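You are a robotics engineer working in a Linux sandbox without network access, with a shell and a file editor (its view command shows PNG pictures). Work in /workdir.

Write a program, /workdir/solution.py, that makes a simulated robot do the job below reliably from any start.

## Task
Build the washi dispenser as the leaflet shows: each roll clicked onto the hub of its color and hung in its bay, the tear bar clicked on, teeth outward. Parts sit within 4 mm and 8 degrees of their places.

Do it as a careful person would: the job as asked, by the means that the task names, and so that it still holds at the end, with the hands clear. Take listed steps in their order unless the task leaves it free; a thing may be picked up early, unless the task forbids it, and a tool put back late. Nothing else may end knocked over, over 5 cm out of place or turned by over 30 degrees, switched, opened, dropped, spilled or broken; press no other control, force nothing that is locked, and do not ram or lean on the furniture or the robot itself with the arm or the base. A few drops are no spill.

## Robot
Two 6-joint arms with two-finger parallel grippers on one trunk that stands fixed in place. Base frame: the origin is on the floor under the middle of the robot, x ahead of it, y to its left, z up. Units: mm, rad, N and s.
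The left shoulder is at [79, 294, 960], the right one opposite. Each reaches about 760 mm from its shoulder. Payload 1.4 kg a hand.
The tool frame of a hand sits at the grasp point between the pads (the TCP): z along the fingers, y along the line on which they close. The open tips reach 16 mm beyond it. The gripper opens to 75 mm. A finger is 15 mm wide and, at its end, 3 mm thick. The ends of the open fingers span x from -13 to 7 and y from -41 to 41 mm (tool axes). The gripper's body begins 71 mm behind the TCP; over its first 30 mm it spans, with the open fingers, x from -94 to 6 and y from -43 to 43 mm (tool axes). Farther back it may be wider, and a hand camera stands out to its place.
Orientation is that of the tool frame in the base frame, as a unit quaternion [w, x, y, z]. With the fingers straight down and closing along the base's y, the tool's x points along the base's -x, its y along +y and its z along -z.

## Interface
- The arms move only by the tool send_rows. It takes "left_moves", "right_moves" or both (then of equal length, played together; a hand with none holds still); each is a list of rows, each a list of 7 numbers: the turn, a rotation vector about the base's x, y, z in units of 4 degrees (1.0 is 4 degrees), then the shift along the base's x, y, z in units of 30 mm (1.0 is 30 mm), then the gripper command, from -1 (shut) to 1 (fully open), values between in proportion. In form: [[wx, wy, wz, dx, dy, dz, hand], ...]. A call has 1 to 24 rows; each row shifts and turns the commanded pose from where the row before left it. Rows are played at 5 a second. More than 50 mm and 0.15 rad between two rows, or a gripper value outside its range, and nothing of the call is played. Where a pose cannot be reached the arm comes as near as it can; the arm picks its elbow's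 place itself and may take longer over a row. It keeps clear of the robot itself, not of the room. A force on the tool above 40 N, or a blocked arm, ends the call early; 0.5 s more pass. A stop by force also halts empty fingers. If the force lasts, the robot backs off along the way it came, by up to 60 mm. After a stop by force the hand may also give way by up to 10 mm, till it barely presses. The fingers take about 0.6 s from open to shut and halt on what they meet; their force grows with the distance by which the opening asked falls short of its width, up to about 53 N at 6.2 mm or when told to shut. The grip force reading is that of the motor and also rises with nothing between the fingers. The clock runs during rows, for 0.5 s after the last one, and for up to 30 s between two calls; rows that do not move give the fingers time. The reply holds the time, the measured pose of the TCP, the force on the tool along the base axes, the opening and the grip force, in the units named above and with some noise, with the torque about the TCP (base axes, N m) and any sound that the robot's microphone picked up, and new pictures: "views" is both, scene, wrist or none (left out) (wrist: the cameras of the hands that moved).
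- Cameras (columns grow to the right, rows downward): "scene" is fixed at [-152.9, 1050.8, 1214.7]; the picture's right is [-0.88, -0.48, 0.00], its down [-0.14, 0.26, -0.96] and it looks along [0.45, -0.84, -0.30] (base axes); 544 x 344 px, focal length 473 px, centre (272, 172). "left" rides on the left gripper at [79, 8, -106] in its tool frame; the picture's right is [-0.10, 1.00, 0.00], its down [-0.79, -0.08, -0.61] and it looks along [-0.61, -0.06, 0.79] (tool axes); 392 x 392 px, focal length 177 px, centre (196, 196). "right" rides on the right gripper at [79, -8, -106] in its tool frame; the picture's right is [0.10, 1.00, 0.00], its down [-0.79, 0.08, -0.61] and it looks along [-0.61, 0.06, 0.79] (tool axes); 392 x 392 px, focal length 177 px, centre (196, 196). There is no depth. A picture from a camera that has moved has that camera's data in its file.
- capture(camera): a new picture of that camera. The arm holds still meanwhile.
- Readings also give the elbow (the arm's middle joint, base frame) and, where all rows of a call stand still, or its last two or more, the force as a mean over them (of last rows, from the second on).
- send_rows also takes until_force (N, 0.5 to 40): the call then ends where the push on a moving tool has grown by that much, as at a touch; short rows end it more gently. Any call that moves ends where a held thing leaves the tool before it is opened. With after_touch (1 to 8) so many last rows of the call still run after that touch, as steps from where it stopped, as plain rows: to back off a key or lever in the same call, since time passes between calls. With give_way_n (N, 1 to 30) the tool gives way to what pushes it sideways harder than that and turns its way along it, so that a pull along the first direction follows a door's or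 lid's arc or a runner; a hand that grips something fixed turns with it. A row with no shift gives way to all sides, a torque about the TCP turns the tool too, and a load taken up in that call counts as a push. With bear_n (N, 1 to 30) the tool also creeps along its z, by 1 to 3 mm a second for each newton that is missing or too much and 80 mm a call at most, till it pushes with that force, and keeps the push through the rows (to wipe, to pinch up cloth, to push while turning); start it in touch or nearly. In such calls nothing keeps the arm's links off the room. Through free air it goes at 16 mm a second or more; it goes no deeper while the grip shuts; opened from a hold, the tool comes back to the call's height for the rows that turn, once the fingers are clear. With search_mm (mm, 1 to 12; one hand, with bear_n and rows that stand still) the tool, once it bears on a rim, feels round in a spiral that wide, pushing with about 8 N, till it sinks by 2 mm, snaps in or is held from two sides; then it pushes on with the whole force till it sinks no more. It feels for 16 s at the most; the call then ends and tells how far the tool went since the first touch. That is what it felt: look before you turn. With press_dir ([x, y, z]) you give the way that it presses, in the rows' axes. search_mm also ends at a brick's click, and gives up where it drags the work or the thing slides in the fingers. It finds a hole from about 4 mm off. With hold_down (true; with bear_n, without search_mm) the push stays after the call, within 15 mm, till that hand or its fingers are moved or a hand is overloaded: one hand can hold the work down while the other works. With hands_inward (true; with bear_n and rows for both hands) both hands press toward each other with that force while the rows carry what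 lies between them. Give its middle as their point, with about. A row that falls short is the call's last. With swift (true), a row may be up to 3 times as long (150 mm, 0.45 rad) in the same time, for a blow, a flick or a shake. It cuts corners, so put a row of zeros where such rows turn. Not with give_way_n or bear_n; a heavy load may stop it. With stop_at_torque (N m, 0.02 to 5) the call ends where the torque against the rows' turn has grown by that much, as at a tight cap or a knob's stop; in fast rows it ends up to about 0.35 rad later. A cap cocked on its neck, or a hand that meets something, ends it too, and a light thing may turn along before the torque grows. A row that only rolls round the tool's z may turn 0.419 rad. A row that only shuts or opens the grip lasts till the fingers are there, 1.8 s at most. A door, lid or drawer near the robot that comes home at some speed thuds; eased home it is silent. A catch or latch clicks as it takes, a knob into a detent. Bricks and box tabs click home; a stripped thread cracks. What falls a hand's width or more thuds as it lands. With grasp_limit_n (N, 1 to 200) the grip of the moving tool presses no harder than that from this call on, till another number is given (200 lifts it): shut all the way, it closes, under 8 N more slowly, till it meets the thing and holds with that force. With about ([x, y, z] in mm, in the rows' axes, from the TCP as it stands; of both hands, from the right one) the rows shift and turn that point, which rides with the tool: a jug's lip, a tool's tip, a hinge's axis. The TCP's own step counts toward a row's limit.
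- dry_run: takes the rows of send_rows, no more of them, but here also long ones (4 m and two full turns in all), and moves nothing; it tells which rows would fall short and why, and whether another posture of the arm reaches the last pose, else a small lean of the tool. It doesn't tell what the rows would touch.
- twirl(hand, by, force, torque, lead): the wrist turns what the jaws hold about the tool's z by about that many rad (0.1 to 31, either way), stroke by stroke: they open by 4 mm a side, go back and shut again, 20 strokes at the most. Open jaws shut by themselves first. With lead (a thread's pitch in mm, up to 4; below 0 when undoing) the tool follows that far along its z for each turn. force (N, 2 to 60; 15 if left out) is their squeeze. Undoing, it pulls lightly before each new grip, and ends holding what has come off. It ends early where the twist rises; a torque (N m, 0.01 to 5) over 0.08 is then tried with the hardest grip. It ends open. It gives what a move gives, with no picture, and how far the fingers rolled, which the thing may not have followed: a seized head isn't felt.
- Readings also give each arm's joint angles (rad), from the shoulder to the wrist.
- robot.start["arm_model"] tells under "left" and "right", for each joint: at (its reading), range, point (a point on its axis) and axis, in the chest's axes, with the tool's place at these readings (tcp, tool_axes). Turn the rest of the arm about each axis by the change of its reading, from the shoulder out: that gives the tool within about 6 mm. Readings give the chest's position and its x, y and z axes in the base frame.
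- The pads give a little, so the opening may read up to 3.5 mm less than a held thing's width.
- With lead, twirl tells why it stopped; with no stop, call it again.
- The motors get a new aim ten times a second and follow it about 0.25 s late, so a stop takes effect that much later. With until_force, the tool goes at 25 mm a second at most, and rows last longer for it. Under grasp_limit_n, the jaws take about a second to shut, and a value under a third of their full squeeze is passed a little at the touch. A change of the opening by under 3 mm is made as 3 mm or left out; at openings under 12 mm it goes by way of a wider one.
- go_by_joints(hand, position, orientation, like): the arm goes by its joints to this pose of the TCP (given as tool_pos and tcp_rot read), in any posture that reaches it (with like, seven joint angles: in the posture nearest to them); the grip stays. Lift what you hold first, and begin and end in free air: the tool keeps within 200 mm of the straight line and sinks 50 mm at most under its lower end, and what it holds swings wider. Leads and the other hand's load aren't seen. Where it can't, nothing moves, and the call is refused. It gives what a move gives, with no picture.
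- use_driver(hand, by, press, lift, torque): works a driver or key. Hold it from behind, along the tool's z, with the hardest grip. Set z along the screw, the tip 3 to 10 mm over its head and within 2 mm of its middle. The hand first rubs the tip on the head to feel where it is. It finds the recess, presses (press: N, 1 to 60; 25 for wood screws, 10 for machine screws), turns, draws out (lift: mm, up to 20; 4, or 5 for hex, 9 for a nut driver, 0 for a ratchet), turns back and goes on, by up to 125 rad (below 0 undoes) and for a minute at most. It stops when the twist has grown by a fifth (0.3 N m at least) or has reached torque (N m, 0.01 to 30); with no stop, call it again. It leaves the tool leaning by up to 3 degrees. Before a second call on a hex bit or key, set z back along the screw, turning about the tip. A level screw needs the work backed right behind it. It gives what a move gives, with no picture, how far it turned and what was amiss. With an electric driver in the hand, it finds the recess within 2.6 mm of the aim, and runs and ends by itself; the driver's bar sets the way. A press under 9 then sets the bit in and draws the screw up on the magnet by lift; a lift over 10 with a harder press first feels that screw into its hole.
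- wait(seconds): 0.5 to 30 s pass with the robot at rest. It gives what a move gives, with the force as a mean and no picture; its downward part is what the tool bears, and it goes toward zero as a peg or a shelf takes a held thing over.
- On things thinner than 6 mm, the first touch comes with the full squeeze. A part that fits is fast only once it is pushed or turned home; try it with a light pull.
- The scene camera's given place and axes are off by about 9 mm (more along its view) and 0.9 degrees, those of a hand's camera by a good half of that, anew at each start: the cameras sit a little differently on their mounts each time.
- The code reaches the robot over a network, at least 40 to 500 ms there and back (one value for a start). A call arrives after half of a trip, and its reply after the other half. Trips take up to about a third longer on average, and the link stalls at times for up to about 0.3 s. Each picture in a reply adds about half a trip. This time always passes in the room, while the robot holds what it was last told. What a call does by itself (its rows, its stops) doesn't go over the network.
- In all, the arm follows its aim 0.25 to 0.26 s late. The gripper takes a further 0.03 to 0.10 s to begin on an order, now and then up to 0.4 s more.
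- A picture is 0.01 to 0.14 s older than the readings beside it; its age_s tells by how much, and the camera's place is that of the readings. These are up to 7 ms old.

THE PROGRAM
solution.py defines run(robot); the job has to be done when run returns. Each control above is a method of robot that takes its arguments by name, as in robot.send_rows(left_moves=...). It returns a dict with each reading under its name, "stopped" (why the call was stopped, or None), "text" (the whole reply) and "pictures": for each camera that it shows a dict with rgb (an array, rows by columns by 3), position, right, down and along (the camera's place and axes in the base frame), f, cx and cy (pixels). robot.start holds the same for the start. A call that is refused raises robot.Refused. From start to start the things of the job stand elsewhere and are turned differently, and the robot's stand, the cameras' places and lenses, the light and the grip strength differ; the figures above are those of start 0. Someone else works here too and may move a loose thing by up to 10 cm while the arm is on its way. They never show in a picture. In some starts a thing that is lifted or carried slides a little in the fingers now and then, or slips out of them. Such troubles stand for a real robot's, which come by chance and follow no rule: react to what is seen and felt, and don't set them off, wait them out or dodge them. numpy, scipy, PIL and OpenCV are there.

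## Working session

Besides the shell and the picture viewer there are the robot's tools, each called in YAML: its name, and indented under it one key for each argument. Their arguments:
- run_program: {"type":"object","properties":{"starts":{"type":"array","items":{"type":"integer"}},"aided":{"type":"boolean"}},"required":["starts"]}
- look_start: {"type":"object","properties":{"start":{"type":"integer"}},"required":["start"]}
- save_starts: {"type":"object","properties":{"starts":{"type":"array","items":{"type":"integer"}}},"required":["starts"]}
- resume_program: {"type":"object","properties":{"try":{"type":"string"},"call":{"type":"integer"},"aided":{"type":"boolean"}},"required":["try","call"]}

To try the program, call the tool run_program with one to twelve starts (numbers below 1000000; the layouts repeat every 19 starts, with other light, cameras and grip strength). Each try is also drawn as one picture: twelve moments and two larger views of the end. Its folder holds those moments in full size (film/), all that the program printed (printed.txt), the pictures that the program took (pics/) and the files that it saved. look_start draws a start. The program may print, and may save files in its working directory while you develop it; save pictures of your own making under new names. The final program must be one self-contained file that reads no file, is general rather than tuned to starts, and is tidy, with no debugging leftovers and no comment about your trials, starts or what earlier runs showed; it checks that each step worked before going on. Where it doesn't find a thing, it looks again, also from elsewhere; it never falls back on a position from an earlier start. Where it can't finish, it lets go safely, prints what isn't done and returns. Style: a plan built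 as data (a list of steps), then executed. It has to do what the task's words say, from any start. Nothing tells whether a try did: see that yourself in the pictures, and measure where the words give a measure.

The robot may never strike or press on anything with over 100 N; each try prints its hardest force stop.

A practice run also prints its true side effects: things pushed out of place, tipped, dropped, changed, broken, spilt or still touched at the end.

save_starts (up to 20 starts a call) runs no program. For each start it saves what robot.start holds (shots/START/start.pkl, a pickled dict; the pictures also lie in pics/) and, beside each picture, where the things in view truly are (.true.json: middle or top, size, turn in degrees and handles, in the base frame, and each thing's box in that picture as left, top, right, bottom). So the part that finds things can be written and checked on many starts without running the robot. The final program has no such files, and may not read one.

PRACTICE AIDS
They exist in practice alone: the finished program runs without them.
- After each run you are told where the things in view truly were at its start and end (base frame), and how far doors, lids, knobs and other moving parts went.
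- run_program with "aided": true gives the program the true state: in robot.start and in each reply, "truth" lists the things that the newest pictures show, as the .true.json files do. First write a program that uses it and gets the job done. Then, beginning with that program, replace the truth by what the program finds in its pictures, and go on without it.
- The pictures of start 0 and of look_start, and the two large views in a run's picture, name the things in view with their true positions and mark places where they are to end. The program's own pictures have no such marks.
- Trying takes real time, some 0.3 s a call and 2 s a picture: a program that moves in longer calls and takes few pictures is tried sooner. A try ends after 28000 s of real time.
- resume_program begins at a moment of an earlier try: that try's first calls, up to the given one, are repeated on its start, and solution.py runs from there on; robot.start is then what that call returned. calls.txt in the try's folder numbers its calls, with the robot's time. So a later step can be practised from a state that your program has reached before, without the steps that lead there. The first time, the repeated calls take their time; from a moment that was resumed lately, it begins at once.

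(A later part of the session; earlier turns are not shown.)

```bash
cd /workdir; cat src/60_bench.py src/65_grips.py
```

```text
# ---------------------------------------------------------------- the bench: what is where, and how to move among it

COLOURS = ("pink", "yellow", "green", "purple")     # the leaflet's bays, from the left as seen from the rail
LEAFLET = Shape([prism([(185, -8), (280, 257), (420, 257), (420, -8)], (-600, 600))[:, [1, 0, 2]]])
SURVEY = (((-30, 230), 0, 0, 300), ((70, 230), 35, 10, 270), ((-70, 150), -35, -10, 250),
          ((-50, 30), 30, -5, 260), ((80, 60), -15, 15, 260))      # target, swing, lean, distance
SEEN = 0.5          # the least quality at which a thing counts as found


def raised(T, by):
    return shifted(T, Z * by)


def backed(T, by):
    return shifted(T, -T[:3, 2] * by)


def between(A, B, step):
    d = gap(B, A)
    count = int(max(norm(d[:3]), 70 * norm(d[3:])) / step) + 1
    return [nudged(A, d * t / count) for t in range(1, count + 1)]


def lies_at(thing, T, mm, degrees):
    """Whether the thing is that near the pose; a round thing may be turned about its axis."""
    angle = np.arccos(min(1, thing.T[:3, 2] @ T[:3, 2])) if thing.round else norm(gap(thing.T, T)[3:])
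    return norm(thing.p - T[:3, 3]) < mm and np.degrees(angle) < degrees


class Bench:
    def __init__(self, robot):
        place = rough_mat_place(robot.start)
        self.arms = [Arm(robot, side, place) for side in ("left", "right")]
        self.holder, self.stand = Thing("holder", "wood", HOLDER), Thing("stand", "wood", STAND)
        self.bar = Thing("tear bar", "red", BAR)
        self.hubs = {c: Thing(c + " hub", c, HUB) for c in COLOURS}
        self.rolls = {c: Thing(c + " roll", c, ROLL) for c in COLOURS}
        self.things = [self.holder, self.stand, self.bar, *self.hubs.values(), *self.rolls.values()]
        self.homes = {self.hubs[c]: pose(about(Y, 90), AXLE + X * BAY_PITCH * (i - 1.5)) for i, c in enumerate(COLOURS)}
        self.homes[self.bar] = pose(p=RAIL)
        self.parked = set()

    def other(self, arm):
        return self.arms[arm is self.arms[0]]

    def bearer(self, thing):
        return next((arm for arm in self.arms if arm.held is thing), None)

    def at_home(self, part):
        known = part.T is not None and self.stand.T is not None and not self.bearer(part)
        return known and lies_at(part, self.stand.T @ self.homes[part], 3, 6)

    def place(self, thing, T):
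        """Notes where a thing is; what sits on the stand goes with it."""
        for part in filter(self.at_home, self.homes if thing is self.stand else ()):
            part.T = T @ inv(thing.T) @ part.T
        thing.T = T

    def lying(self, without=()):
        """The shapes and poses of the things on the table whose place is known."""
        return [(thing.shape, thing.T) for thing in self.things
                if thing.T is not None and thing not in without and not self.bearer(thing)]

    # ---- room to move

    def room_around(self, W, obstacles):
        """The distance of points from the table and these obstacles, exact up to 25 mm."""
        room = np.full(W.shape[:-1], 25.0)
        for shape, T in obstacles + [(LEAFLET, np.eye(4))]:
            corners = apply(T, shape.corners)
            near = ((W > corners.min(0) - 25) & (W < corners.max(0) + 25)).all(-1)
            if near.any():
                room[near] = np.minimum(room[near], shape.distance(apply(inv(T), W[near])))
        return room

    def clearance(self, arm, poses, opening, without=(), load=None, partner=True, slack=0):
        """For each tool pose, the room that is left beyond a safe margin around the hand and its load."""
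        points = hand(round(opening)).skin
        margins = np.interp(points[:, 2], (-70, 0), (7, 0.5))
        if load:
            points = np.r_[points, apply(load[1], load[0].shape.skin)]
            margins = np.r_[margins, np.zeros(len(points) - len(margins))]
        obstacles, other = self.lying(without), self.other(arm)
        if partner:
            obstacles.append((hand(round(other.width)), other.tool))
        if partner and other.held:
            obstacles.append((other.held.shape, other.tool @ other.hold))
        W = apply_all(poses, points)
        room = np.minimum(W[..., 2] + slack * (points[:, 2] > 0), self.room_around(W, obstacles))
        return np.minimum((room - margins).min(1), 18)

    def travel(self, arm, T, opening=None, share=False):
        """Takes the hand to T by the lowest free way."""
        if not share:
            self.park(self.other(arm))
        self.parked.discard(arm)
        load = (arm.held, arm.hold) if arm.held else None
        opening = arm.width if load else arm.opening if opening is None else opening
        start = arm.tool
        ends = self.clearance(arm, [start, T], opening, load=load)
        lowest = min(start[2, 3], T[2, 3])
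        if not load and norm((start - T)[:2, 3]) > 60:
            lowest = max(lowest, 85)
        for level in lowest + np.array([0, 10, 20, 35, 55, 80, 120, 170]):
            A, B = (raised(E, max(0, level - E[2, 3])) for E in (start, T))
            across = arm.way(A, B)
            if arm.room([A] + across + between(B, T, 20))[int(A[2, 3] == start[2, 3]):].min() < 0.01:
                continue
            dense = [S for P, Q in zip([A] + across, across) for S in between(P, Q, 12)]
            away = [min(norm(S[:3, 3] - E[:3, 3]) / 6 + room for E, room in zip((start, T), ends)) for S in dense]
            if (self.clearance(arm, dense, opening, load=load) >= np.minimum(away, 9) - 0.5).all():
                break
        else:
            raise Trouble("no free way for the %s hand" % arm.side)
        dbg('travel', arm.side, T[:3, 3], 'level', round(level), len(across))
        arm.trim = np.zeros(6)
        up = [A, A] if A[2, 3] > start[2, 3] else []
        down = [B, T] if B[2, 3] > T[2, 3] else []
        if up and not load and opening > arm.opening and start[2, 3] < 85:
            arm.go(up, step=22)
            up = []
        if not load:
            arm.opening = opening
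        arm.go(up + across + down + [T], step=22 if load else 35)

    def park(self, arm):
        if arm not in self.parked:
            s = 1 if arm.side == "left" else -1
            spot = [330, 330 * s, 850] if arm.held else [300, 420 * s, 950]
            self.travel(arm, inv(arm.to_base) @ pose(aim(15 * s), spot), share=True)
            self.parked.add(arm)

    # ---- looking

    def sight(self, thing, pics):
        return Sight(thing, pics, self.lying([thing]))

    def search(self, thing, pics):
        """Finds the thing anywhere in the pictures."""
        T, quality = self.sight(thing, pics).search()
        dbg('search', thing.name, T is not None and T[:3, 3], T is not None and T[:3, 2 if thing.round else 0], round(quality, 2))
        thing.sure = quality > SEEN
        if thing.sure:
            self.place(thing, T)
        return thing.sure

    def confirm(self, thing, pics):
        """Refines the thing's pose if the pictures show it about where it was."""
        if thing.T is None:
            return False
        flat = thing.T[2, 2] > 0.9999
        T, quality = self.sight(thing, pics).refine(thing.T, (LYING if flat else ANYHOW) * [0.1, 0.1, 0.2, 0.15, 0.15, 0.1])
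        dbg('confirm', thing.name, T[:3, 3], 'moved', gap(T, thing.T) / spread(1, 1), round(quality, 2))
        thing.sure = quality > SEEN and norm(T[:3, 3] - thing.p) < 6
        if thing.sure:
            self.place(thing, T)
        return thing.sure

    def sweep(self, arm, swing):
        """Pictures of this arm's half of the mat."""
        s, pics = 1 if arm.side == "left" else -1, []
        for (x, y), turned, lean, distance in SURVEY:
            p = np.array([x, s * y, 0.0])
            views = [arm.vantage(p, arm.radial(p) + s * turned + swing, lean + more, distance) for more in range(0, 45, 5)]
            for T in [T for T, room in zip(views, arm.room(views)) if room > 0.12][:1]:
                self.travel(arm, T, FULL_OPENING)
                pics.append(arm.look())
        return [pic for pic in pics if pic.located]

    def survey(self, swing=0):
        pics = [pic for arm in self.arms for pic in self.sweep(arm, swing)]
        for thing in self.things:
            if not self.bearer(thing) and not (thing.sure and self.confirm(thing, pics)):
                self.search(thing, pics)

    def vantages(self, arm, p, distance, count):
        """Reachable views of a point from different sides."""
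        options = list(itertools.product(range(-90, 91, 15), (0, 10, 20, 30, 40), (1, 1.25)))
        views = np.array([arm.vantage(p, arm.radial(p) + swing, lean, distance * far) for swing, lean, far in options])
        swing, lean, far = np.array(options).T
        score = -lean / 30 - 4 * far - 100 * (arm.room(views) < 0.1) - 100 * (views[:, 2, 3] < 80)
        score -= 100 * (self.clearance(arm, views, FULL_OPENING, load=arm.held and (arm.held, arm.hold), partner=False) < 8)
        if self.stand.T is not None and STAND.distance(apply(inv(self.stand.T), p[None]))[0] > 10:
            eyes = apply(inv(self.stand.T), (views @ arm.mount)[:, :3, 3])
            score -= 5 * STAND.hides(eyes, apply(inv(self.stand.T), p), 8)
        best = [np.argmax(score - np.abs(swing - 30 * (count > 1)) / 30)]
        if count > 1:
            best.append(np.argmax(score - np.abs(np.abs(swing - swing[best[0]]) - 60) / 20 - np.abs(swing) / 90))
        return [views[i] for i in best if score[i] > -50]

    def close_ups(self, thing, count=2):
        arm = min(self.arms, key=lambda arm: norm((thing.p - arm.shoulder)[:2]) + 100 * bool(arm.held) + 50 * (arm in self.parked))
        pics = []
        for T in self.vantages(arm, thing.p + 25 * Z * (thing is self.stand), 215 if thing is self.stand else 190, count):
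            self.travel(arm, T, FULL_OPENING)
            pics.append(arm.look())
        return pics

    def inspect(self, thing, count=2):
        """Looks at a thing from close by, and all over the mat if it is no longer there."""
        for swing in (None, None, 0, 25, -25):
            if swing is not None or thing.T is None:
                self.survey(swing or 0)
                if not thing.sure:
                    continue
            pics, was = self.close_ups(thing, count), thing.p
            self.review(pics, thing)
            if self.search(thing, pics) and norm(thing.p - was) < 30:
                return pics
        raise Trouble("cannot find the " + thing.name)

    def showing(self, thing, pics):
        """Those of the pictures in which a good part of the thing should show."""
        sight = self.sight(thing, pics)
        return [pic for pic in pics if pic.inside(pic.project(thing.p), 15)
                and len(sight.outline(pic, thing.T)) > (0.15 if thing.shape is WHEEL else 0.3) * len(thing.shape.edges)]

    def review(self, pics, but=None):
        """Finds again any thing that should show in these pictures but has been moved."""
        for thing in self.things:
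            if thing is not but and thing.T is not None and not self.bearer(thing):
                shown = self.showing(thing, pics)
                if shown and self.sight(thing, shown).overlap(thing.T) < (0.75 if thing is self.stand else 0.3):
                    dbg('review', thing.name, self.sight(thing, shown).overlap(thing.T))
                    self.confirm(thing, pics) or self.search(thing, pics)


# ---------------------------------------------------------------- grips

# tool: the hand's pose in the thing's frame; hold: the thing's pose in the hand once the fingers have closed
Grip = namedtuple("Grip", "tool hold width opening cost")
SPINS = np.array([pose(about(Z, a)) for a in range(0, 360, 15)])
LEANS = (-10, 0, 10, 20, 30, 37)
GOOD_REACH = 0.12   # rad left in every joint
UNFIT = -50         # any merit below this rules an option out


def grip_at(R, point, width, cost, skew=0):
    """The pads at a point, 5 mm behind the tips. A skew grip turns the thing into line as it closes."""
    square, tool = (pose(S, np.asarray(point, float) - S @ [-1.0, 0, TIP - 5]) for S in (R, about(Z, skew) @ R))
    return Grip(tool, inv(square), width, min(FULL_OPENING, width + 17 + 0.9 * abs(skew)), cost)


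def turned(grip, T):
    return grip._replace(tool=T @ grip.tool, hold=grip.hold @ inv(T))


def spun(thing, grips):
    return [turned(grip, spin) for grip in grips for spin in SPINS] if thing.round else grips


def tip_drop(lean):
    """How far the tips' lowest corner lies under the pads."""
    return 5 * np.cos(np.radians(lean)) + 7 * abs(np.sin(np.radians(lean)))


def rim_grips(width, lowest):
    return [grip_at(aim(0, lean), Z * (lowest + tip_drop(lean)), width, ((lean - 8) / 18) ** 2) for lean in LEANS]


def face_grips(width, radius, cost):
    """By both faces, with the tips at this radius."""
    return [grip_at(R @ aim(0), R @ Z * (radius + 5), width, cost) for R in (about(X, 90), about(X, -90))]


def bar_grips(skews):
    return [grip_at(aim(yaw, lean), (x, -1.6, 1.3 + tip_drop(lean)), 17.2,
                    ((lean - 5) / 18) ** 2 + (x / 30) ** 2 + abs(skew) / 4, skew)
            for x in (-50, -25, 0, 25, 50) for lean in (*LEANS, 44) for yaw in (0, 180) for skew in skews]


def stand_grips():
    """By the rail, or by the horn of a divider."""
    rail = [(yaw, RAIL + [x, 0, -5], 14.0) for yaw in (0, 180) for x in (-30, 0, 30)]
    horns = [(yaw, np.array([x, AXLE[1] + y, DIVIDER_TOP - 6]), 10.0)
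             for yaw in (90, -90) for x in BAY_PITCH * np.arange(-2, 3) for y in (-12.5, 12.5)]
    return [grip_at(aim(yaw, lean), point, width, (lean / 30) ** 2 + norm(point) / 60)
            for yaw, point, width in rail + horns for lean in (0, 15, 30, 42)]


FROM_ABOVE = {HUB: rim_grips(28.2, -5), ROLL: rim_grips(44, -5.3), WHEEL: rim_grips(44, -5.3), BAR: bar_grips([0])}
OTHERWISE = {HUB: [turned(grip, FLIP) for grip in rim_grips(37, 2)] + face_grips(19, 9, 0),
             ROLL: face_grips(15, 13, 0),
             WHEEL: [turned(grip, FLIP) for grip in rim_grips(44, -5.3)] + face_grips(19, 10, 0) + face_grips(18, 14, 3),
             BAR: bar_grips([-45, -30, -15, 15, 30, 45])}


def merit(room, clear=9):
    """Zero for ample room in the joints and around the hand; minus infinity where either is lacking."""
    good = -3 * (1 - np.clip(room / 0.3, 0, 1)) ** 2 - 3 * (1 - np.clip(clear / 7, 0, 1)) ** 2
    return np.where((room > 0.04) & (clear > -1.5), good, -np.inf)


def apart(first, first_opening, second, second_opening):
    """The room between two hands at these poses, beyond a safe margin."""
    rooms = []
    for T, a, b in ((inv(second) @ first, first_opening, second_opening), (inv(first) @ second, second_opening, first_opening)):
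        points = hand(round(a)).skin
        rooms.append((hand(round(b)).distance(apply(T, points)) - np.interp(points[:, 2], (-70, 0), (8, 1.5))).min())
    return min(rooms)


class Planner:
    """Chooses grips, goals and places; moves nothing."""

    def __init__(self, bench):
        self.bench = bench
        self.chance, self.variety = np.random.default_rng(0), 0      # after a failure, other choices get a turn

    def rate(self, arm, tools, opening, without, along_fingers=False):
        """How well the hand can come to each of these poses, straight down or along its fingers."""
        tools = np.array(tools)
        ways = np.array([[backed(T, d) if along_fingers else raised(T, d) for d in (0, 12, 40)] for T in tools])
        room = arm.room(ways[:, ::2].reshape(-1, 4, 4)).reshape(-1, 2).min(1)
        clear, ok = np.full(len(tools), -9.0), room > 0.04
        if ok.any():
            clear[ok] = self.bench.clearance(arm, ways[ok].reshape(-1, 4, 4), opening, without,
                                             partner=False, slack=6).reshape(-1, 3).min(1)
        eyes = (arm.to_base @ tools @ arm.mount)[:, :3, 3]
        return merit(room, clear) - 100 * (eyes[:, 0] < 215)

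    def best_goal(self, arm, thing, hold, width, goals, onto=None):
        """The best of the thing's goal poses for this hold, the earlier ones preferred, and its merit."""
        poses = (np.array(goals)[:, None] @ (SPINS if thing.round else SPINS[:1])).reshape(-1, 4, 4)
        rating = self.rate(arm, poses @ inv(hold), width + 8, (thing, onto))
        rating -= np.repeat(np.arange(len(goals)), len(poses) // len(goals)) * 0.25
        return poses[rating.argmax()], rating.max()

    def ready_grips(self, thing, goals, onto):
        """For each arm, the grips by which it can take the thing to a goal."""
        grips = FROM_ABOVE[thing.shape] + (OTHERWISE[thing.shape] if thing.round else [])
        rated = {arm: [g._replace(cost=g.cost - self.best_goal(arm, thing, g.hold, g.width, goals, onto)[1]) for g in grips]
                 for arm in self.bench.arms}
        limit = min(-UNFIT, 2.2 + min(g.cost for some in rated.values() for g in some))
        dbg('ready', thing.name, [(arm.side, [round(float(g.cost), 1) for g in some if g.cost < limit][:8]) for arm, some in rated.items()])
        return {arm: [g for g in some if g.cost < limit] for arm, some in rated.items()}

    def choose(self, thing, offers):
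        """The arm and grip that best suit the thing where it lies."""
        options, without = [(UNFIT, None, None)], [] if thing is self.bench.stand else [thing]
        for arm, grips in offers.items():
            grips = spun(thing, grips)
            for opening in {grip.opening for grip in grips}:
                some = [grip for grip in grips if grip.opening == opening]
                rating = self.rate(arm, [thing.T @ grip.tool for grip in some], opening, without, along_fingers=True)
                rating += self.variety * self.chance.random(len(some))
                options += [(r - grip.cost, arm, grip) for r, grip in zip(rating, some)]
        for rating, arm, grip in sorted(options, key=lambda option: -option[0]):
            closed = thing.T @ grip.tool @ grip.hold
            if np.allclose(closed, thing.T) if arm else True:
                break
            if self.bench.room_around(apply(closed, thing.shape.skin), self.bench.lying([thing])).min() > 3:
                break
        dbg('choose', thing.name, round(rating, 2), arm and (arm.side, round(grip.cost, 1), grip.width, grip.opening, grip.tool[:3, 2], grip.tool[:3, 3]))
        return arm, grip

    def resting_place(self, arm, takers):
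        """A free place on the mat where this hand can set its load upright and one of the takers can pick it up."""
        thing, bench = arm.held, self.bench
        floor = -thing.shape.bounds[0, 2]
        spots = [pose(about(Z, yaw), p) for p in box(range(-140, 121, 20), range(-240, 241, 20), (floor,))
                 for yaw in ([0] if thing.round else range(0, 360, 15))]
        outline = circle(22, 8 - floor)[::4, :3] if thing.round else line((-75, -2, 8), (75, -2, 8), 12)[:, :3]
        free = bench.room_around(apply_all(spots, outline), bench.lying()).min(1)
        spots, free = np.array(spots)[free > 14], free[free > 14]
        spins = SPINS[::2] if thing.round else SPINS[:1]

        def reach(who, tools):
            room = who.room((spots[:, None, None] @ spins[:, None] @ np.array(tools)).reshape(-1, 4, 4))
            return merit(room.reshape(len(spots), -1, len(tools)).max(1))

        onward = np.full(len(spots), -np.inf)
        for taker, grips in takers.items():
            grips = sorted(grips, key=lambda grip: grip.cost)[:8]
            if grips and len(spots):
                onward = np.maximum(onward, (reach(taker, [g.tool for g in grips]) - [g.cost for g in grips]).max(1))
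        if not np.isfinite(onward).any():
            return None
        rating = onward + reach(arm, [inv(arm.hold)])[:, 0] + free / 8 - norm(spots[:, :2, 3] - arm.tool[:2, 3], axis=1) / 500
        best = UNFIT, None
        for i in np.argsort(-rating)[:25]:
            if rating[i] > best[0]:
                goal, own = self.best_goal(arm, thing, arm.hold, arm.width, [spots[i]])
                theirs = max(self.rate(taker, [spots[i] @ g.tool for g in spun(thing, grips[:8])], grips[0].opening, (), True).max()
                             for taker, grips in takers.items() if grips)
                best = max(best, (rating[i] + own + theirs, goal), key=lambda option: option[0])
        dbg('rest', thing.name, round(best[0], 2), best[1] is not None and best[1][:3, 3])
        return best[1]

    def meeting_place(self, giver, grips):
        """Where the load is best held out to the other hand, and which of the grips that one takes."""
        bench, taker, first = self.bench, self.bench.other(giver), inv(giver.hold)
        grips, width = spun(giver.held, grips), giver.width
        room = [min([apart(first, width, backed(g.tool, d), g.opening) for d in (0, 15, 35)]
                    + [apart(backed(first, d), width + 10, g.tool, g.width) for d in (0, 15, 35)]) for g in grips]
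        grips = [grip._replace(cost=grip.cost + 2 * max(0, 1 - r / 4)) for grip, r in zip(grips, room) if r > 0]
        places = self.chance.uniform((-130, -160, 55), (90, 160, 150), (6000, 3))
        turns = Rotation.from_quat(self.chance.normal(size=(40000, 4))).as_matrix()
        options = []
        for grip in sorted(grips, key=lambda grip: grip.cost)[:24]:
            pointing = np.maximum((turns @ first[:3, 2])[:, 2], (turns @ grip.tool[:3, 2])[:, 2])
            some = turns[pointing < -0.3][:len(places)]
            poses = np.tile(np.eye(4), (len(some), 1, 1))
            poses[:, :3, :3], poses[:, :3, 3] = some, places[:len(some)]
            poses = poses[giver.room(poses @ first) > 0.1] if len(poses) else poses
            if len(poses):
                room = np.min([giver.room(poses @ first), giver.room(poses @ backed(first, 45)),
                               taker.room(poses @ grip.tool), taker.room(poses @ backed(grip.tool, 50))], 0)
                rating = merit(room) - poses[:, 2, 3] / 60 - grip.cost
                options += [(rating[i], poses[i], grip) for i in np.argsort(-rating)[:60] if rating[i] > UNFIT]
        for rating, T, grip in sorted(options, key=lambda option: -option[0]):
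            ways = ((giver, [T @ first], width + 10, (giver.held, giver.hold)),
                    (taker, [T @ grip.tool, T @ backed(grip.tool, 50)], grip.opening, None))
            if all(bench.clearance(arm, poses, opening, load=load, partner=False).min() > 10
                   and (arm.to_base @ poses[-1] @ arm.mount)[0, 3] > 215 for arm, poses, opening, load in ways):
                dbg('pass', len(grips), len(options), round(rating, 2), T[:3, 3], 'axis', T[:3, 2], 'giver', (T @ first)[:3, 2], 'taker', (T @ grip.tool)[:3, 2])
                return T, grip
        return None, None

    def stand_room(self, places):
        """For each place of the stand, the least room in the joints for hanging the wheels and fitting the bar."""
        bench = self.bench
        hanger = max(bench.arms, key=lambda arm: norm(arm.shoulder - bench.holder.p))

        def room(arms, home, tools):
            poses = (places[:, None] @ home @ np.array(tools)).reshape(-1, 4, 4)
            return np.max([arm.room(poses).reshape(len(places), -1).max(1) for arm in arms], 0)

        upright = [g.tool for g in spun(bench.hubs[COLOURS[0]], face_grips(19, 10, 0)) if g.tool[0, 2] > 0.95]
        central = [g.tool for g in FROM_ABOVE[BAR] if g.cost < 1.5]
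        return np.min([room([hanger], home, upright) if part.round else room(bench.arms, home, central)
                       for part, home in bench.homes.items() if not bench.at_home(part) or not part.round], 0)

    def better_stand_place(self, arm, grip):
        """A free place for the stand, near by, at which the work on it is within better reach."""
        bench, now = self.bench, self.bench.stand.T
        moves = box(range(-240, 241, 15), range(-240, 241, 15), range(-90, 91, 15))
        places = np.tile(now, (len(moves), 1, 1))
        places[:, :3, :3] = turn(Z * np.radians(moves[:, 2:])) @ now[:3, :3]
        places[:, :2, 3] += moves[:, :2]
        footprint = apply_all(places, box(np.linspace(-71, 71, 7), np.linspace(-50, 50, 5), (7,)))
        ok = (np.abs(footprint[..., :2]) < MAT).all((1, 2)) & (arm.room(places @ grip.tool) > 0.15)
        places, moves = places[ok], moves[ok]
        others = bench.lying([bench.stand, *filter(bench.at_home, bench.homes)])
        free = bench.room_around(footprint[ok], others).min(1)
        places, moves, free = places[free > 12], moves[free > 12], free[free > 12]
        if len(places):
            room = np.minimum(self.stand_room(places), 0.25)
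            rating = 1000 * room + 6 * free - norm(moves, axis=1) / 2
            for i in np.argsort(-rating)[:30]:
                if room[i] > min(self.stand_room(now[None])[0] + 0.2, GOOD_REACH) and self.rate(
                        arm, [places[i] @ grip.tool], grip.opening, [bench.stand, *bench.homes])[0] > UNFIT:
                    dbg('stand to', moves[i], room[i], free[i])
                    return places[i]
        return None
```

```bash
cd /workdir; cat src/70_hands.py src/80_job.py
```

```text
# ---------------------------------------------------------------- taking, passing and putting things

IN_THE_PADS = np.array([2, 0.3, 2, 0.015, 0.08, 0.015])     # doubt of a hold, in the tool's axes


def squared(hold, meant):
    """A hold as the flat pads leave it: free to differ from the one meant only within their plane."""
    return nudged(meant, gap(hold, meant) * [1, 0, 1, 0, 1, 0])


class Hands:
    def __init__(self, bench):
        self.bench, self.planner = bench, Planner(bench)

    def grasp(self, arm, thing, grip):
        """Closes the fingers on a thing that lies still."""
        bench = self.bench
        bench.travel(arm, backed(thing.T @ grip.tool, 40), grip.opening)
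        if not bench.confirm(thing, [arm.look()]):
            raise Trouble("the %s is not where it was" % thing.name)
        tool = thing.T @ grip.tool
        arm.settle(backed(tool, 22), 0.7)
        arm.go([tool, tool], step=8)
        if norm(gap(arm.tool, tool)[:3]) > 4:
            raise Trouble("something is in the way of the fingers")
        arm.settle(tool, 1.1, tries=2)
        dbg('at grip', gap(arm.tool, tool) / spread(1, 1), arm.force)
        self.close(arm, thing, grip)

    def close(self, arm, thing, grip):
        arm.grip(0, rest=5)
        dbg('closed', arm.width, grip.width, arm.reply[arm.side + '_grip_force'], arm.force)
        if not -4.5 < arm.width - grip.width < 2.5:
            arm.grip(grip.opening)
            raise Trouble("the fingers did not close on the " + thing.name)

    def take(self, arm, thing, grip, riders=()):
        self.grasp(arm, thing, grip)
        for part in riders:
            part.T = None
        arm.held, arm.hold = thing, squared(inv(arm.tool) @ thing.T @ grip.tool @ grip.hold, grip.hold)
        arm.go([raised(arm.tool, 16)], step=8)
        self.feel(arm, arm.look())

    def feel(self, arm, pic):
        """Measures how the load sits in the fingers; tells whether it has slid."""
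        thing, was = arm.held, arm.hold
        if arm.width < 6:
            raise Trouble("the %s has slipped out" % thing.name)
        others = [(shape, inv(pic.tool) @ T) for shape, T in self.bench.lying()]
        sight = Sight(thing, [pic.placed(pic.mount)], others)
        hold, quality = sight.refine(was, IN_THE_PADS)
        if quality < 0.6 or norm(gap(hold, was) / spread(1.5, 3)) > 1:
            starts = [nudged(was, np.array([x, 0, z, 0, a, 0])) for x in (-7, 0, 7) for z in (-3, 4, 11) for a in (-0.3, 0, 0.3)]
            hold, quality = max([(hold, quality + 0.02)] + [sight.refine(T, 2 * IN_THE_PADS) for T in starts], key=lambda found: found[1])
        dbg('feel', thing.name, hold[:3, 3], gap(hold, was) / spread(1, 1), round(quality, 2), arm.width)
        note('feel', hold=hold, shape=thing.name)
        if quality < 0.4:
            raise Trouble("the %s does not show in the fingers" % thing.name)
        arm.hold = hold
        return norm(gap(hold, was) / spread(1.5, 3)) > 1

    def release(self, arm, by=10):
        arm.held.T = arm.tool @ arm.hold
        arm.held = None
        arm.grip(min(FULL_OPENING, arm.width + by))
        arm.go([backed(arm.tool, 35)], step=12)

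    def set_down(self, arm, takers):
        """Puts the load where one of the takers can get it; tells whether there was such a place."""
        thing, goal = arm.held, self.planner.resting_place(arm, takers)
        if goal is None:
            return False
        self.bench.travel(arm, raised(goal, 20) @ inv(arm.hold))
        pic = arm.look()
        self.bench.review([pic])
        if not self.feel(arm, pic):
            T = goal @ inv(arm.hold)
            arm.settle(raised(T, 12), 1.5)
            self.lower(arm, T, 12, 1)
            self.release(arm, 13)
            self.bench.inspect(thing)
        return True

    def hand_over(self, giver, grips):
        """The other hand takes the load by one of these grips; tells whether there was a way to."""
        bench, taker, thing = self.bench, self.bench.other(giver), giver.held
        T, grip = self.planner.meeting_place(giver, grips)
        if grip is None:
            return False
        bench.travel(giver, T @ inv(giver.hold))
        if self.feel(giver, giver.look()):
            return True
        bench.travel(taker, backed(giver.tool @ giver.hold @ grip.tool, 45), grip.opening, share=True)
        seen = giver.tool @ giver.hold
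        for back in (22, 0):
            pic = taker.look()
            others = bench.lying() + [(fingers(round(giver.width)), giver.tool)]
            seen, quality = Sight(thing, [pic], others).refine(seen, spread(1.5 if pic.located else 3, 1.5))
            dbg('offered', pic.located, gap(seen, giver.tool @ giver.hold) / spread(1, 1), round(quality, 2))
            if quality < 0.4:
                raise Trouble("the %s does not show between the fingers" % thing.name)
            taker.settle(backed(seen @ grip.tool, back), 0.8)
        self.close(taker, thing, grip)
        giver.held, taker.held, taker.hold = None, thing, squared(inv(taker.tool) @ seen, grip.hold)
        giver.grip(giver.width + 11)
        giver.go([backed(giver.tool, 45)], step=12)
        bench.park(giver)
        self.feel(taker, taker.look())
        return True

    def bring(self, thing, base, places):
        """Gets the thing into a hand, and a hold, by which it can go to one of these places on the base."""
        bench, planner, onto = self.bench, self.planner, base if base.round else None
        for _ in range(7):
            goals = [base.T @ place for place in places]
            ready = planner.ready_grips(thing, goals, onto)
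            if not any(ready.values()):
                raise Trouble("the place for the %s is out of reach" % thing.name)
            if not bench.bearer(thing):
                grips = FROM_ABOVE[thing.shape] + OTHERWISE[thing.shape]
                detours = {arm: [g._replace(cost=5 + 0.3 * g.cost + 2 * (not ready[bench.other(arm)] and thing.round)) for g in grips]
                           for arm in ready}
                arm, grip = planner.choose(thing, {arm: ready[arm] + detours[arm] for arm in ready})
                if arm is None:
                    raise Trouble("no hand can get at the " + thing.name)
                self.take(arm, thing, grip)
            arm = bench.bearer(thing)
            other = bench.other(arm)
            like = [g for g in ready[arm] if norm(gap(inv(arm.hold), g.tool)[:3]) < 14 or thing.round]
            if any(arm.hold[:3, 2] @ g.hold[:3, 2] > 0.97 for g in like) and planner.best_goal(
                    arm, thing, arm.hold, arm.width, goals, onto)[1] > UNFIT:
                return arm
            upright = FROM_ABOVE[thing.shape]
            if not (self.set_down(arm, ready) or thing.round and self.hand_over(arm, ready[other])
                    or self.set_down(arm, {other: upright}) or thing.round and self.hand_over(arm, upright)):
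                raise Trouble("the %s cannot be got into a better hold" % thing.name)
        raise Trouble("the %s cannot be got into the right hold" % thing.name)

    def align(self, arm, base, places, high, low):
        """Holds the load just above one of the places on the base; returns the tool's pose at that place."""
        bench, thing, place = self.bench, arm.held, None
        for _ in range(7):
            fresh = place is None
            if fresh:
                goal, rating = self.planner.best_goal(arm, thing, arm.hold, arm.width, [base.T @ p for p in places],
                                                      base if base.round else None)
                if rating < UNFIT:
                    raise Trouble("the %s has slid too far in the fingers" % thing.name)
                place = inv(base.T) @ goal
                dbg('goal', thing.name, round(rating, 2), place[:3, 3], 'tool z', (goal @ inv(arm.hold))[:3, 2])
                bench.travel(arm, raised(goal, high) @ inv(arm.hold))
            pic = arm.look()
            slid = self.feel(arm, pic)
            if (fresh or not base.round) and not bench.confirm(base, [pic]):
                raise Trouble("the %s is not where it was" % base.name)
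            T = base.T @ place @ inv(arm.hold)
            miss = gap(arm.tool @ arm.hold, raised(base.T @ place, low))
            dbg('above', pic.located, miss / spread(1, 1))
            if slid:
                place = None
            elif not fresh and norm(miss / [1, 1, 3, 0.03, 0.03, 0.012]) < 1:
                return T
            else:
                arm.settle(raised(T, low))
        if place is None:
            raise Trouble("the %s keeps sliding in the fingers" % thing.name)
        return T

    def lower(self, arm, T, height, beyond):
        """Goes down to T in short moves, and wriggles where the load catches."""
        for level in np.linspace(height, -beyond, int(np.ceil((height + beyond) / 5)) + 1)[1:]:
            arm.go([raised(T, level)] * 2, step=5)
            dbg('lower', round(level), gap(arm.tool, T) / spread(1, 1), arm.force)
            for radius in (1.5, 2.5, 3.5, None):
                if arm.tool[2, 3] - T[2, 3] < max(level, 0) + 3.3:
                    break
                if radius is None:
                    arm.go([raised(T, height)], step=6)
                    raise Trouble("the %s does not go in" % arm.held.name)
                arm.go([shifted(T, p) for p in circle(radius, level - 1)[:, :3]] + [raised(T, level)] * 2)
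                dbg('wriggle', radius, gap(arm.tool, T) / spread(1, 1), arm.force)

    def press(self, arm, T):
        """Pushes the load down, harder and harder, till it is heard to snap home."""
        for depth in range(6, 31, 3):
            heard = arm.snapped
            if not arm.follow([raised(T, -depth)] * 3, step=5) or heard:
                break
            dbg('press', depth, gap(arm.tool, T) / spread(1, 1), arm.force)
        arm.go([T], step=6)
        if not arm.snapped:
            raise Trouble("the %s did not click home" % arm.held.name)

    def recover(self):
        """After trouble: notes what has slipped out, and gets the hands clear of the work."""
        for arm in sorted(self.bench.arms, key=lambda arm: bool(arm.held)):
            arm.grip(arm.opening, rest=2)
            if arm.held and arm.width < 6:
                arm.held.T, arm.held.sure = arm.tool @ arm.hold, False
                arm.held.T[2, 3], arm.held = 15, None
            if not arm.held and arm.opening == 0:
                arm.grip(min(FULL_OPENING, arm.width + 10))
            if arm not in self.bench.parked:
                arm.follow([raised(arm.tool, 30) if arm.held else backed(arm.tool, 40)], step=10)


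# ---------------------------------------------------------------- the job

SEATS = [pose(p=p) for p in box((-HOLE, HOLE), (-HOLE, HOLE), (SEAT,))]
TRIES = 7

Step = namedtuple("Step", "text work done arguments")


class Job:
    def __init__(self, robot):
        self.bench = Bench(robot)
        self.hands = Hands(self.bench)
        self.surveys, self.bar_clicked, self.checked = 0, False, False

    def find_parts(self):
        self.surveys += 1
        self.bench.survey((0, 25, -25)[(self.surveys - 1) % 3])
        if not self.parts_found():
            raise Trouble("not found: " + ", ".join(thing.name for thing in self.bench.things if thing.T is None))

    def parts_found(self):
        return all(thing.T is not None for thing in self.bench.things)

    def look_for(self, thing):
        """Makes sure where a thing is, with no other thing left in a hand."""
        for arm in self.bench.arms:
            if arm.held and arm.held is not thing:
                self.put_aside(arm)
        if not self.bench.bearer(thing):
            self.bench.inspect(thing)

    def put_aside(self, arm):
        if arm.held is self.bench.stand:
            return self.let_go(arm)
        upright = FROM_ABOVE[arm.held.shape]
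        for _ in range(4):
            if arm.held and not self.hands.set_down(arm, {taker: upright for taker in self.bench.arms}):
                self.hands.hand_over(arm, upright)
                arm = self.bench.other(arm)

    # ---- the stand

    def draw_stand_near(self):
        """Sets the stand closer if the work on it would be at the end of the arms' reach."""
        bench, hands, planner, stand = self.bench, self.hands, self.hands.planner, self.bench.stand
        for moves_left in (2, 1, 0):
            if bench.bearer(stand):
                self.let_go(bench.bearer(stand))
            if not stand.sure:
                bench.inspect(stand)
            dbg('stand room', planner.stand_room(stand.T[None]))
            if planner.stand_room(stand.T[None])[0] > GOOD_REACH or not moves_left or any(arm.held for arm in bench.arms):
                return
            arm, grip = planner.choose(stand, {arm: stand_grips() for arm in bench.arms})
            place = planner.better_stand_place(arm, grip) if arm else None
            if place is None:
                return
            riders = list(filter(bench.at_home, bench.homes))
            hands.take(arm, stand, grip, riders)
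            bench.travel(arm, raised(place, 14) @ inv(arm.hold))
            hands.feel(arm, arm.look())
            arm.settle(raised(place, 12) @ inv(arm.hold), 1.5)
            hands.lower(arm, place @ inv(arm.hold), 12, 1)
            hands.release(arm, 12)
            stand.T, stand.sure = place, False
            for part in riders:
                part.T = place @ bench.homes[part]

    # ---- hubs and rolls

    def elbow_room(self, p, colour):
        """The distance from a point to the nearest hub or roll of another colour."""
        return min(norm(p - thing.p) for thing in self.bench.things if thing.round and thing.colour != colour)

    def hub_seated(self, colour):
        hub, holder = self.bench.hubs[colour], self.bench.holder
        return hub.shape is WHEEL or (hub.sure and not self.bench.bearer(hub) and self.elbow_room(hub.p, colour) > 42
                                      and any(lies_at(hub, holder.T @ seat, 3, 4) for seat in SEATS))

    def seat_hub(self, colour):
        bench, hands, hub, holder = self.bench, self.hands, self.bench.hubs[colour], self.bench.holder
        self.draw_stand_near()
        if not holder.sure:
            bench.inspect(holder)
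        self.look_for(hub)
        if self.hub_seated(colour):
            return
        middle = (bench.arms[0].shoulder + holder.p) / 2
        room = [self.elbow_room(apply(holder.T, seat[:3, 3]), colour) for seat in SEATS]
        ranks = [norm((holder.T @ seat)[:3, 3] - middle) / 4 - min(r, 65) for seat, r in zip(SEATS, room)]
        seats = [SEATS[i] for i in np.argsort(ranks) if room[i] > 44]
        if not seats:
            raise Trouble("no hole of the holder is free")
        arm = hands.bring(hub, holder, seats)
        hands.lower(arm, hands.align(arm, holder, seats, 16, 9), 9, 2.5)
        hands.release(arm, 13)
        bench.inspect(hub)
        if not self.hub_seated(colour):
            raise Trouble("the %s does not stand in the holder" % hub.name)

    def roll_clicked(self, colour):
        return self.bench.hubs[colour].shape is WHEEL

    def click_roll(self, colour):
        bench, hands, hub, roll = self.bench, self.hands, self.bench.hubs[colour], self.bench.rolls[colour]
        self.draw_stand_near()
        self.look_for(roll)
        arm = hands.bring(roll, hub, [np.eye(4)])
        T = hands.align(arm, hub, [np.eye(4)], 45, 26)
        arm.snapped = False
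        hands.lower(arm, T, 26, 2)
        hands.press(arm, T)
        bench.things.remove(roll)
        hub.name, hub.shape, arm.held = colour + " roll on its hub", WHEEL, hub
        arm.go([raised(T, 20)], step=6)
        hands.feel(arm, arm.look())

    def wheel_hung(self, colour):
        return self.bench.at_home(self.bench.hubs[colour])

    def hang_wheel(self, colour):
        bench, hands, wheel, stand = self.bench, self.hands, self.bench.hubs[colour], self.bench.stand
        self.draw_stand_near()
        self.look_for(wheel)
        if self.wheel_hung(colour):
            return
        places = [raised(bench.homes[wheel], up) for up in (4, 6, 8, 10)]
        arm = hands.bring(wheel, stand, places)
        hands.lower(arm, hands.align(arm, stand, places, 42, 35), 35, 0)
        hands.release(arm, 9)
        wheel.T = stand.T @ bench.homes[wheel]
        pics = bench.close_ups(stand)
        if not (bench.confirm(stand, pics) and bench.confirm(wheel, pics) and self.wheel_hung(colour)):
            bench.inspect(wheel)
        if not self.wheel_hung(colour):
            raise Trouble("the %s does not hang in its bay" % wheel.name)

    # ---- the tear bar

    def bar_fitted(self):
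        return self.bar_clicked and self.bench.at_home(self.bench.bar)

    def fit_bar(self):
        bench, hands, bar, stand = self.bench, self.hands, self.bench.bar, self.bench.stand
        self.draw_stand_near()
        self.look_for(bar)
        if self.bar_fitted():
            return
        arm = hands.bring(bar, stand, [bench.homes[bar]])
        T = hands.align(arm, stand, [bench.homes[bar]], 17, 11)
        arm.snapped = False
        hands.lower(arm, T, 11, 2)
        hands.press(arm, T)
        self.bar_clicked = True
        hands.release(arm)
        bar.T = stand.T @ bench.homes[bar]

    # ---- the end

    def check_all(self):
        bench = self.bench
        pics = bench.inspect(bench.stand)
        for part in bench.homes:
            if not bench.confirm(part, pics):
                bench.inspect(part)
            dbg('final', part.name, apply(inv(bench.stand.T), part.p) - bench.homes[part][:3, 3], bench.at_home(part))
        self.checked = all(map(bench.at_home, bench.homes))

    def all_checked(self):
        return self.checked

    def finish(self):
        """Lets go of whatever is still held, and takes both hands away."""
        for arm in self.bench.arms:
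            for action in (self.put_aside, self.let_go):
                if arm.held:
                    self.attempt(action, arm)
        for arm in sorted(self.bench.arms, key=lambda arm: arm in self.bench.parked):
            self.attempt(self.bench.park, arm)

    def let_go(self, arm):
        lowest = apply(arm.tool @ arm.hold, arm.held.shape.corners)[:, 2].min()
        arm.follow([raised(arm.tool, -lowest)], step=5, until_force=8)
        arm.held.sure = False
        self.hands.release(arm)

    def attempt(self, action, *arguments):
        try:
            action(*arguments)
        except (Trouble, self.bench.arms[0].robot.Refused) as trouble:
            print("Trouble:", trouble)
            dbg('TROUBLE', trouble)
            self.hands.recover()


def make_plan():
    plan = [Step("find the parts", Job.find_parts, Job.parts_found, ())]
    for colour in COLOURS:
        plan += [Step("stand the %s hub in the holder" % colour, Job.seat_hub, Job.hub_seated, (colour,)),
                 Step("click the %s roll onto its hub" % colour, Job.click_roll, Job.roll_clicked, (colour,)),
                 Step("hang the %s roll in its bay" % colour, Job.hang_wheel, Job.wheel_hung, (colour,))]
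    return plan + [Step("click the tear bar on", Job.fit_bar, Job.bar_fitted, ()),
                   Step("check the dispenser", Job.check_all, Job.all_checked, ())]


def run(robot):
    """Always works on the first step of the plan that is not seen to be done."""
    job, plan, tries = Job(robot), make_plan(), Counter()
    while True:
        step = next((step for step in plan if not step.done(job, *step.arguments)), None)
        if step is None or tries[step] == TRIES:
            break
        dbg('STEP', step.text, job.bench.arms[0].reply['time_s'])
        job.hands.planner.variety = min(tries[step], 2)
        tries[step] += 1
        job.attempt(step.work, job, *step.arguments)
    job.finish()
    if step is None:
        print("The dispenser is built.")
    else:
        print("Not done:", "; ".join(step.text for step in plan[plan.index(step):]))
```

```bash
cd /workdir; cat dev/rec.py dev/lg.py dev/feas.py dev/mont.py; ls runs runs/012_start5 | head -50
```

```text
# ---- development recorder
import pickle as _pk, traceback as _tb
np.set_printoptions(precision=2, suppress=True, linewidth=200)
_LOG = []
class _Rec:
    def __init__(s, r):
        s._r = r; s.start = r.start; s.Refused = r.Refused; _LOG.append(('start', {}, r.start))
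    def __getattr__(s, name):
        f = getattr(s._r, name)
        def g(**kw):
            r = f(**kw); _LOG.append((name, kw, r))
            extra = {k: v for k, v in r.items() if v is not None and not any(w in k for w in ('tool_pos', 'tcp_rot', 'wrist_', '_width', 'grip_force', 'joint angles', 'elbow', 'chest', 'time_s', 'text', 'pictures', 'truth', 'mean force', 'mean torque', 'joints allow', 'taken'))}
            if extra: dbg('EXTRA', extra)
            return r
        return g
_out = open('dbg.txt', 'w')
def dbg(*a): print('c%d' % sum(not n.startswith('note') for n, _, _ in _LOG[1:]), *a, file=_out, flush=True)
def note(tag, **kw): _LOG.append(('note:' + tag, kw, {}))
_look = Arm.look
def _look2(s, *a, **k):
    pic = _look(s, *a, **k); note('pic', side=s.side, T=pic.T, located=pic.located, mount=s.mount, reading=s.reading, width=s.width, model=s.model, to_base=s.to_base, things=[(t.name, t.T) for b in _B for t in b.things]); return pic
Arm.look = _look2
_B = []
_init = Bench.__init__
def _init2(s, r): _init(s, r); _B.append(s)
Bench.__init__ = _init2
_run = run
def run(robot):
    try: _run(_Rec(robot))
    except Exception: dbg(_tb.format_exc()); print(_tb.format_exc()[-300:])
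    finally: _pk.dump(_LOG, open('log.pkl', 'wb'))
import pickle,sys,glob
sys.path.insert(0,'/workdir/dev')
from mont import mont
for _f in sorted(glob.glob('/workdir/src/*.py')): exec(compile(open(_f).read(),_f,'exec'))
def dbg(*a): print(*a)
def note(*a,**k): pass
np.set_printoptions(precision=2,suppress=True,linewidth=200)
def load(run,start='*'):
    d=glob.glob(f'/workdir/runs/{run:03d}_start{start}')[0]
    log=pickle.load(open(d+'/log.pkl','rb')); P=[]; data=None; ncall=0; tr=None
    for n,kw,r in log:
        if n=='start': st=r
        elif not n.startswith('note'): ncall+=1
        if r.get('pictures'): data=r['pictures']; tr=r.get('truth')
        if n=='note:pic':
            d_=data[kw['side']] if kw['side'] in data else st['pictures'][kw['side']]
            P.append(dict(kw,data=d_,call=ncall,truth=tr))
    return log,P
def mk(p):
    pic=Picture(p['data'],p['T']); pic.located=p['located']; pic.width=p['width']; pic.mount=p['mount']; pic.side=p['side']; pic.held=pic.hold=None; return pic
def sheet(P,idx,out='/workdir/tmp/a.png',cols=5,scale=0.8,rows=(0,280)):
    mont([P[i]['data']['rgb'][rows[0]:rows[1],:,::-1] for i in idx],out,cols,scale,[f"{i} c{P[i]['call']} {P[i]['side'][0]} {'' if P[i]['located'] else 'NOLOC'}" for i in idx])

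def truth_world(log,tr=None):
    allt=[t for n,kw,r in log for t in (r.get('truth') or [])]
    M=[t for t in allt if t['name']=='blue work mat'][0]; H=[t for t in allt if t['name']=='hub holder']
    yaw=M['yaw']+90
    if H: yaw=heading(np.array(H[0]['centre'])-M['centre'])-heading([40,205])
    Mi=inv(pose(about(Z,yaw),M['centre'][:2]+[748]))
    return {t['name']:(apply(Mi,t['centre']),t.get('yaw',0)-yaw,t.get('tilt',0)) for t in (tr or allt)}
def relocate(P):
    out=[]
    for p in P:
        pic=mk(p)
        if not pic.located: MatFinder(pic).locate(spread(8,2))
        out.append(pic)
    return out
def overlay(pic,items,z=None,size=400,pad=8):
    uvs=[pic.project(apply(T,sh.outline(apply(inv(T),pic.eye))[:,:3])) for sh,T in items]; uv=np.vstack(uvs); uv=uv[pic.inside(uv,0)]
    if len(uv)==0: return np.zeros((10,10,3),np.uint8)
    x0,y0=(uv.min(0)-pad).clip(0).astype(int); x1,y1=(uv.max(0)+pad).astype(int); im=(255*(pic.rgb[y0:y1,x0:x1,::-1]/255.)**0.75).astype(np.uint8)
    z=z or size/max(im.shape[:2]); im=cv2.resize(im,None,fx=z,fy=z,interpolation=cv2.INTER_CUBIC)
    for u,v in uv: cv2.circle(im,(int(((u-x0+.5)*z-.5)*16),int(((v-y0+.5)*z-.5)*16)),14,(255,255,0),-1,cv2.LINE_AA,4)
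    return im
import inspect
def tune(make,free,sets,reaches=(2,1.5,1,1,1,1),**par):
    """sets: list of (pics, T, doubt, others). Joint fit of shape parameters and poses."""
    par={**{k:v.default for k,v in inspect.signature(make).parameters.items()},**par}; Ts=[s[1] for s in sets]; nf=len(free)
    for reach in reaches:
        sh=make(**par); alt=[make(**{**par,k:par[k]+1e-4}) for k in free]; A=[];B=[];S=[]
        for i,(pics,_,doubt,others) in enumerate(sets):
            T=Ts[i]
            for pic in pics:
                eye=apply(inv(T),pic.eye); E=Sight(Thing('','',sh),pics,others).outline(pic,T)
                def raw(s):
                    h=s.hides; s.hides=lambda P,e:np.zeros(len(P),bool); o=s.outline(eye); del s.hides; return o
                full=raw(sh); key={tuple(r):j for j,r in enumerate(full)}
                W=apply(T,E[:,:3]); E=E[pic.inside(pic.project(W),4)&((W-pic.eye)@pic.T[:3,2]>15)]
                if not len(E): continue
                idx=[key[tuple(r)] for r in E]; rows=edge_rows(pic,E,T,reach); J=np.zeros((len(E),nf+6*len(sets))); J[:,nf+6*i:nf+6*i+6]=rows[:,:6]
                for k,a in enumerate(alt):
                    r=raw(a)
                    if len(r)==len(full): J[:,k]=(((r[idx,:3]-E[:,:3])/1e-4@T[:3,:3].T)*rows[:,:3]).sum(1)
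                    else: print('count changed',free[k])
                A.append(J);B.append(rows[:,6]);S.append(rows[:,7])
        A=np.vstack(A);B=np.concatenate(B);S=np.concatenate(S); pr=np.diag(np.concatenate([np.full(nf,2.)]+[s[2] for s in sets])**-2.); x=np.zeros(A.shape[1])
        for sc in (reach,reach/2,reach/3,reach/3):
            w=10*S/(1+((B-A@x)/sc)**2)**2; x=np.linalg.solve(A.T@(A*w[:,None])+pr,A.T@(w*B))
        for k,n in enumerate(free): par[n]+=x[k]
        Ts=[nudged(T,x[nf+6*i:nf+6*i+6]) for i,T in enumerate(Ts)]
    print(make.__name__,{k:round(float(par[k]),2) for k in free},'support %.2f'%np.mean(S/(1+((B-A@x)/.6)**2)))
    return make(**par),Ts
def bench_at(log,P,i):
    class R: start=log[0][2]
    b=Bench(R)
    for a in b.arms:
        p=[p for p in P[:i+1] if p['side']==a.side][-1]; a.model=p['model']; a.reading=p['reading']
    T=dict(P[i]['things'])
    for t in b.things: t.T=T.get(t.name)
    return b
exec(open('/workdir/dev/lg.py').read())
import json
def dbg(*a): pass
def bench_of(s):
    class R: start=pickle.load(open(f'/workdir/shots/{s}/start.pkl','rb'))
    tr={}
    for f in glob.glob(f'/workdir/shots/{s}/pics/*.true.json'):
        for t in json.load(open(f))['things']: tr[t['name']]=t
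    b=Bench(R); M=tr.get('blue work mat') or dict(yaw=-90,centre=list(b.arms[0].mat_place[:3,3])); yaw=M['yaw']+90
    place=pose(about(Z,yaw),M['centre'][:2]+[748])
    for a in b.arms: a.mat_place=place
    names={'holder':'hub holder','stand':'dispenser stand'}
    for t in b.things:
        n=names.get(t.name,t.name.replace(' roll',' washi roll'))
        if n in tr:
            c=np.array(tr[n]['centre']); 
            if not t.round: c[2]=748
            t.T=inv(place)@pose(about(Z,tr[n]['yaw']),c)
    if b.holder.T is None: b.holder.T=pose(p=[40,205,0])
    return b,tr
import sys,cv2,numpy as np,glob
def mont(ims,out,cols=4,scale=1,labels=None):
    L=[]
    for i,im in enumerate(ims):
        im=cv2.resize(im,None,fx=scale,fy=scale,interpolation=cv2.INTER_CUBIC) if scale!=1 else im.copy()
        if labels: cv2.putText(im,str(labels[i]),(4,16),0,0.5,(0,255,255),1)
        L.append(im)
    h=max(i.shape[0] for i in L); w=max(i.shape[1] for i in L)
    L=[np.pad(i,((0,h-i.shape[0]),(0,w-i.shape[1]),(0,0))) for i in L]
    while len(L)%cols: L.append(np.zeros_like(L[0]))
    cv2.imwrite(out,np.vstack([np.hstack(L[i:i+cols]) for i in range(0,len(L),cols)]))
if __name__=='__main__':
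    out,cols,scale=sys.argv[1],int(sys.argv[2]),float(sys.argv[3]); fs=sys.argv[4:]
    mont([cv2.imread(f) for f in fs],out,cols,scale,[f.split('/')[-1] for f in fs])
runs:
002_start1
003_start5
004_start5
005_start6
006_start6
007_start0
007_start1
007_start2
007_start3
007_start4
007_start5
007_start6
007_start7
007_start8
007_start9
008_start1
008_start10
008_start13
008_start2
008_start3
008_start7
009_start5
010_start5
011_start5
012_start5

runs/012_start5:
calls.txt
dbg.txt
film
film.png
log.pkl
pics
printed.txt
solution.py
```

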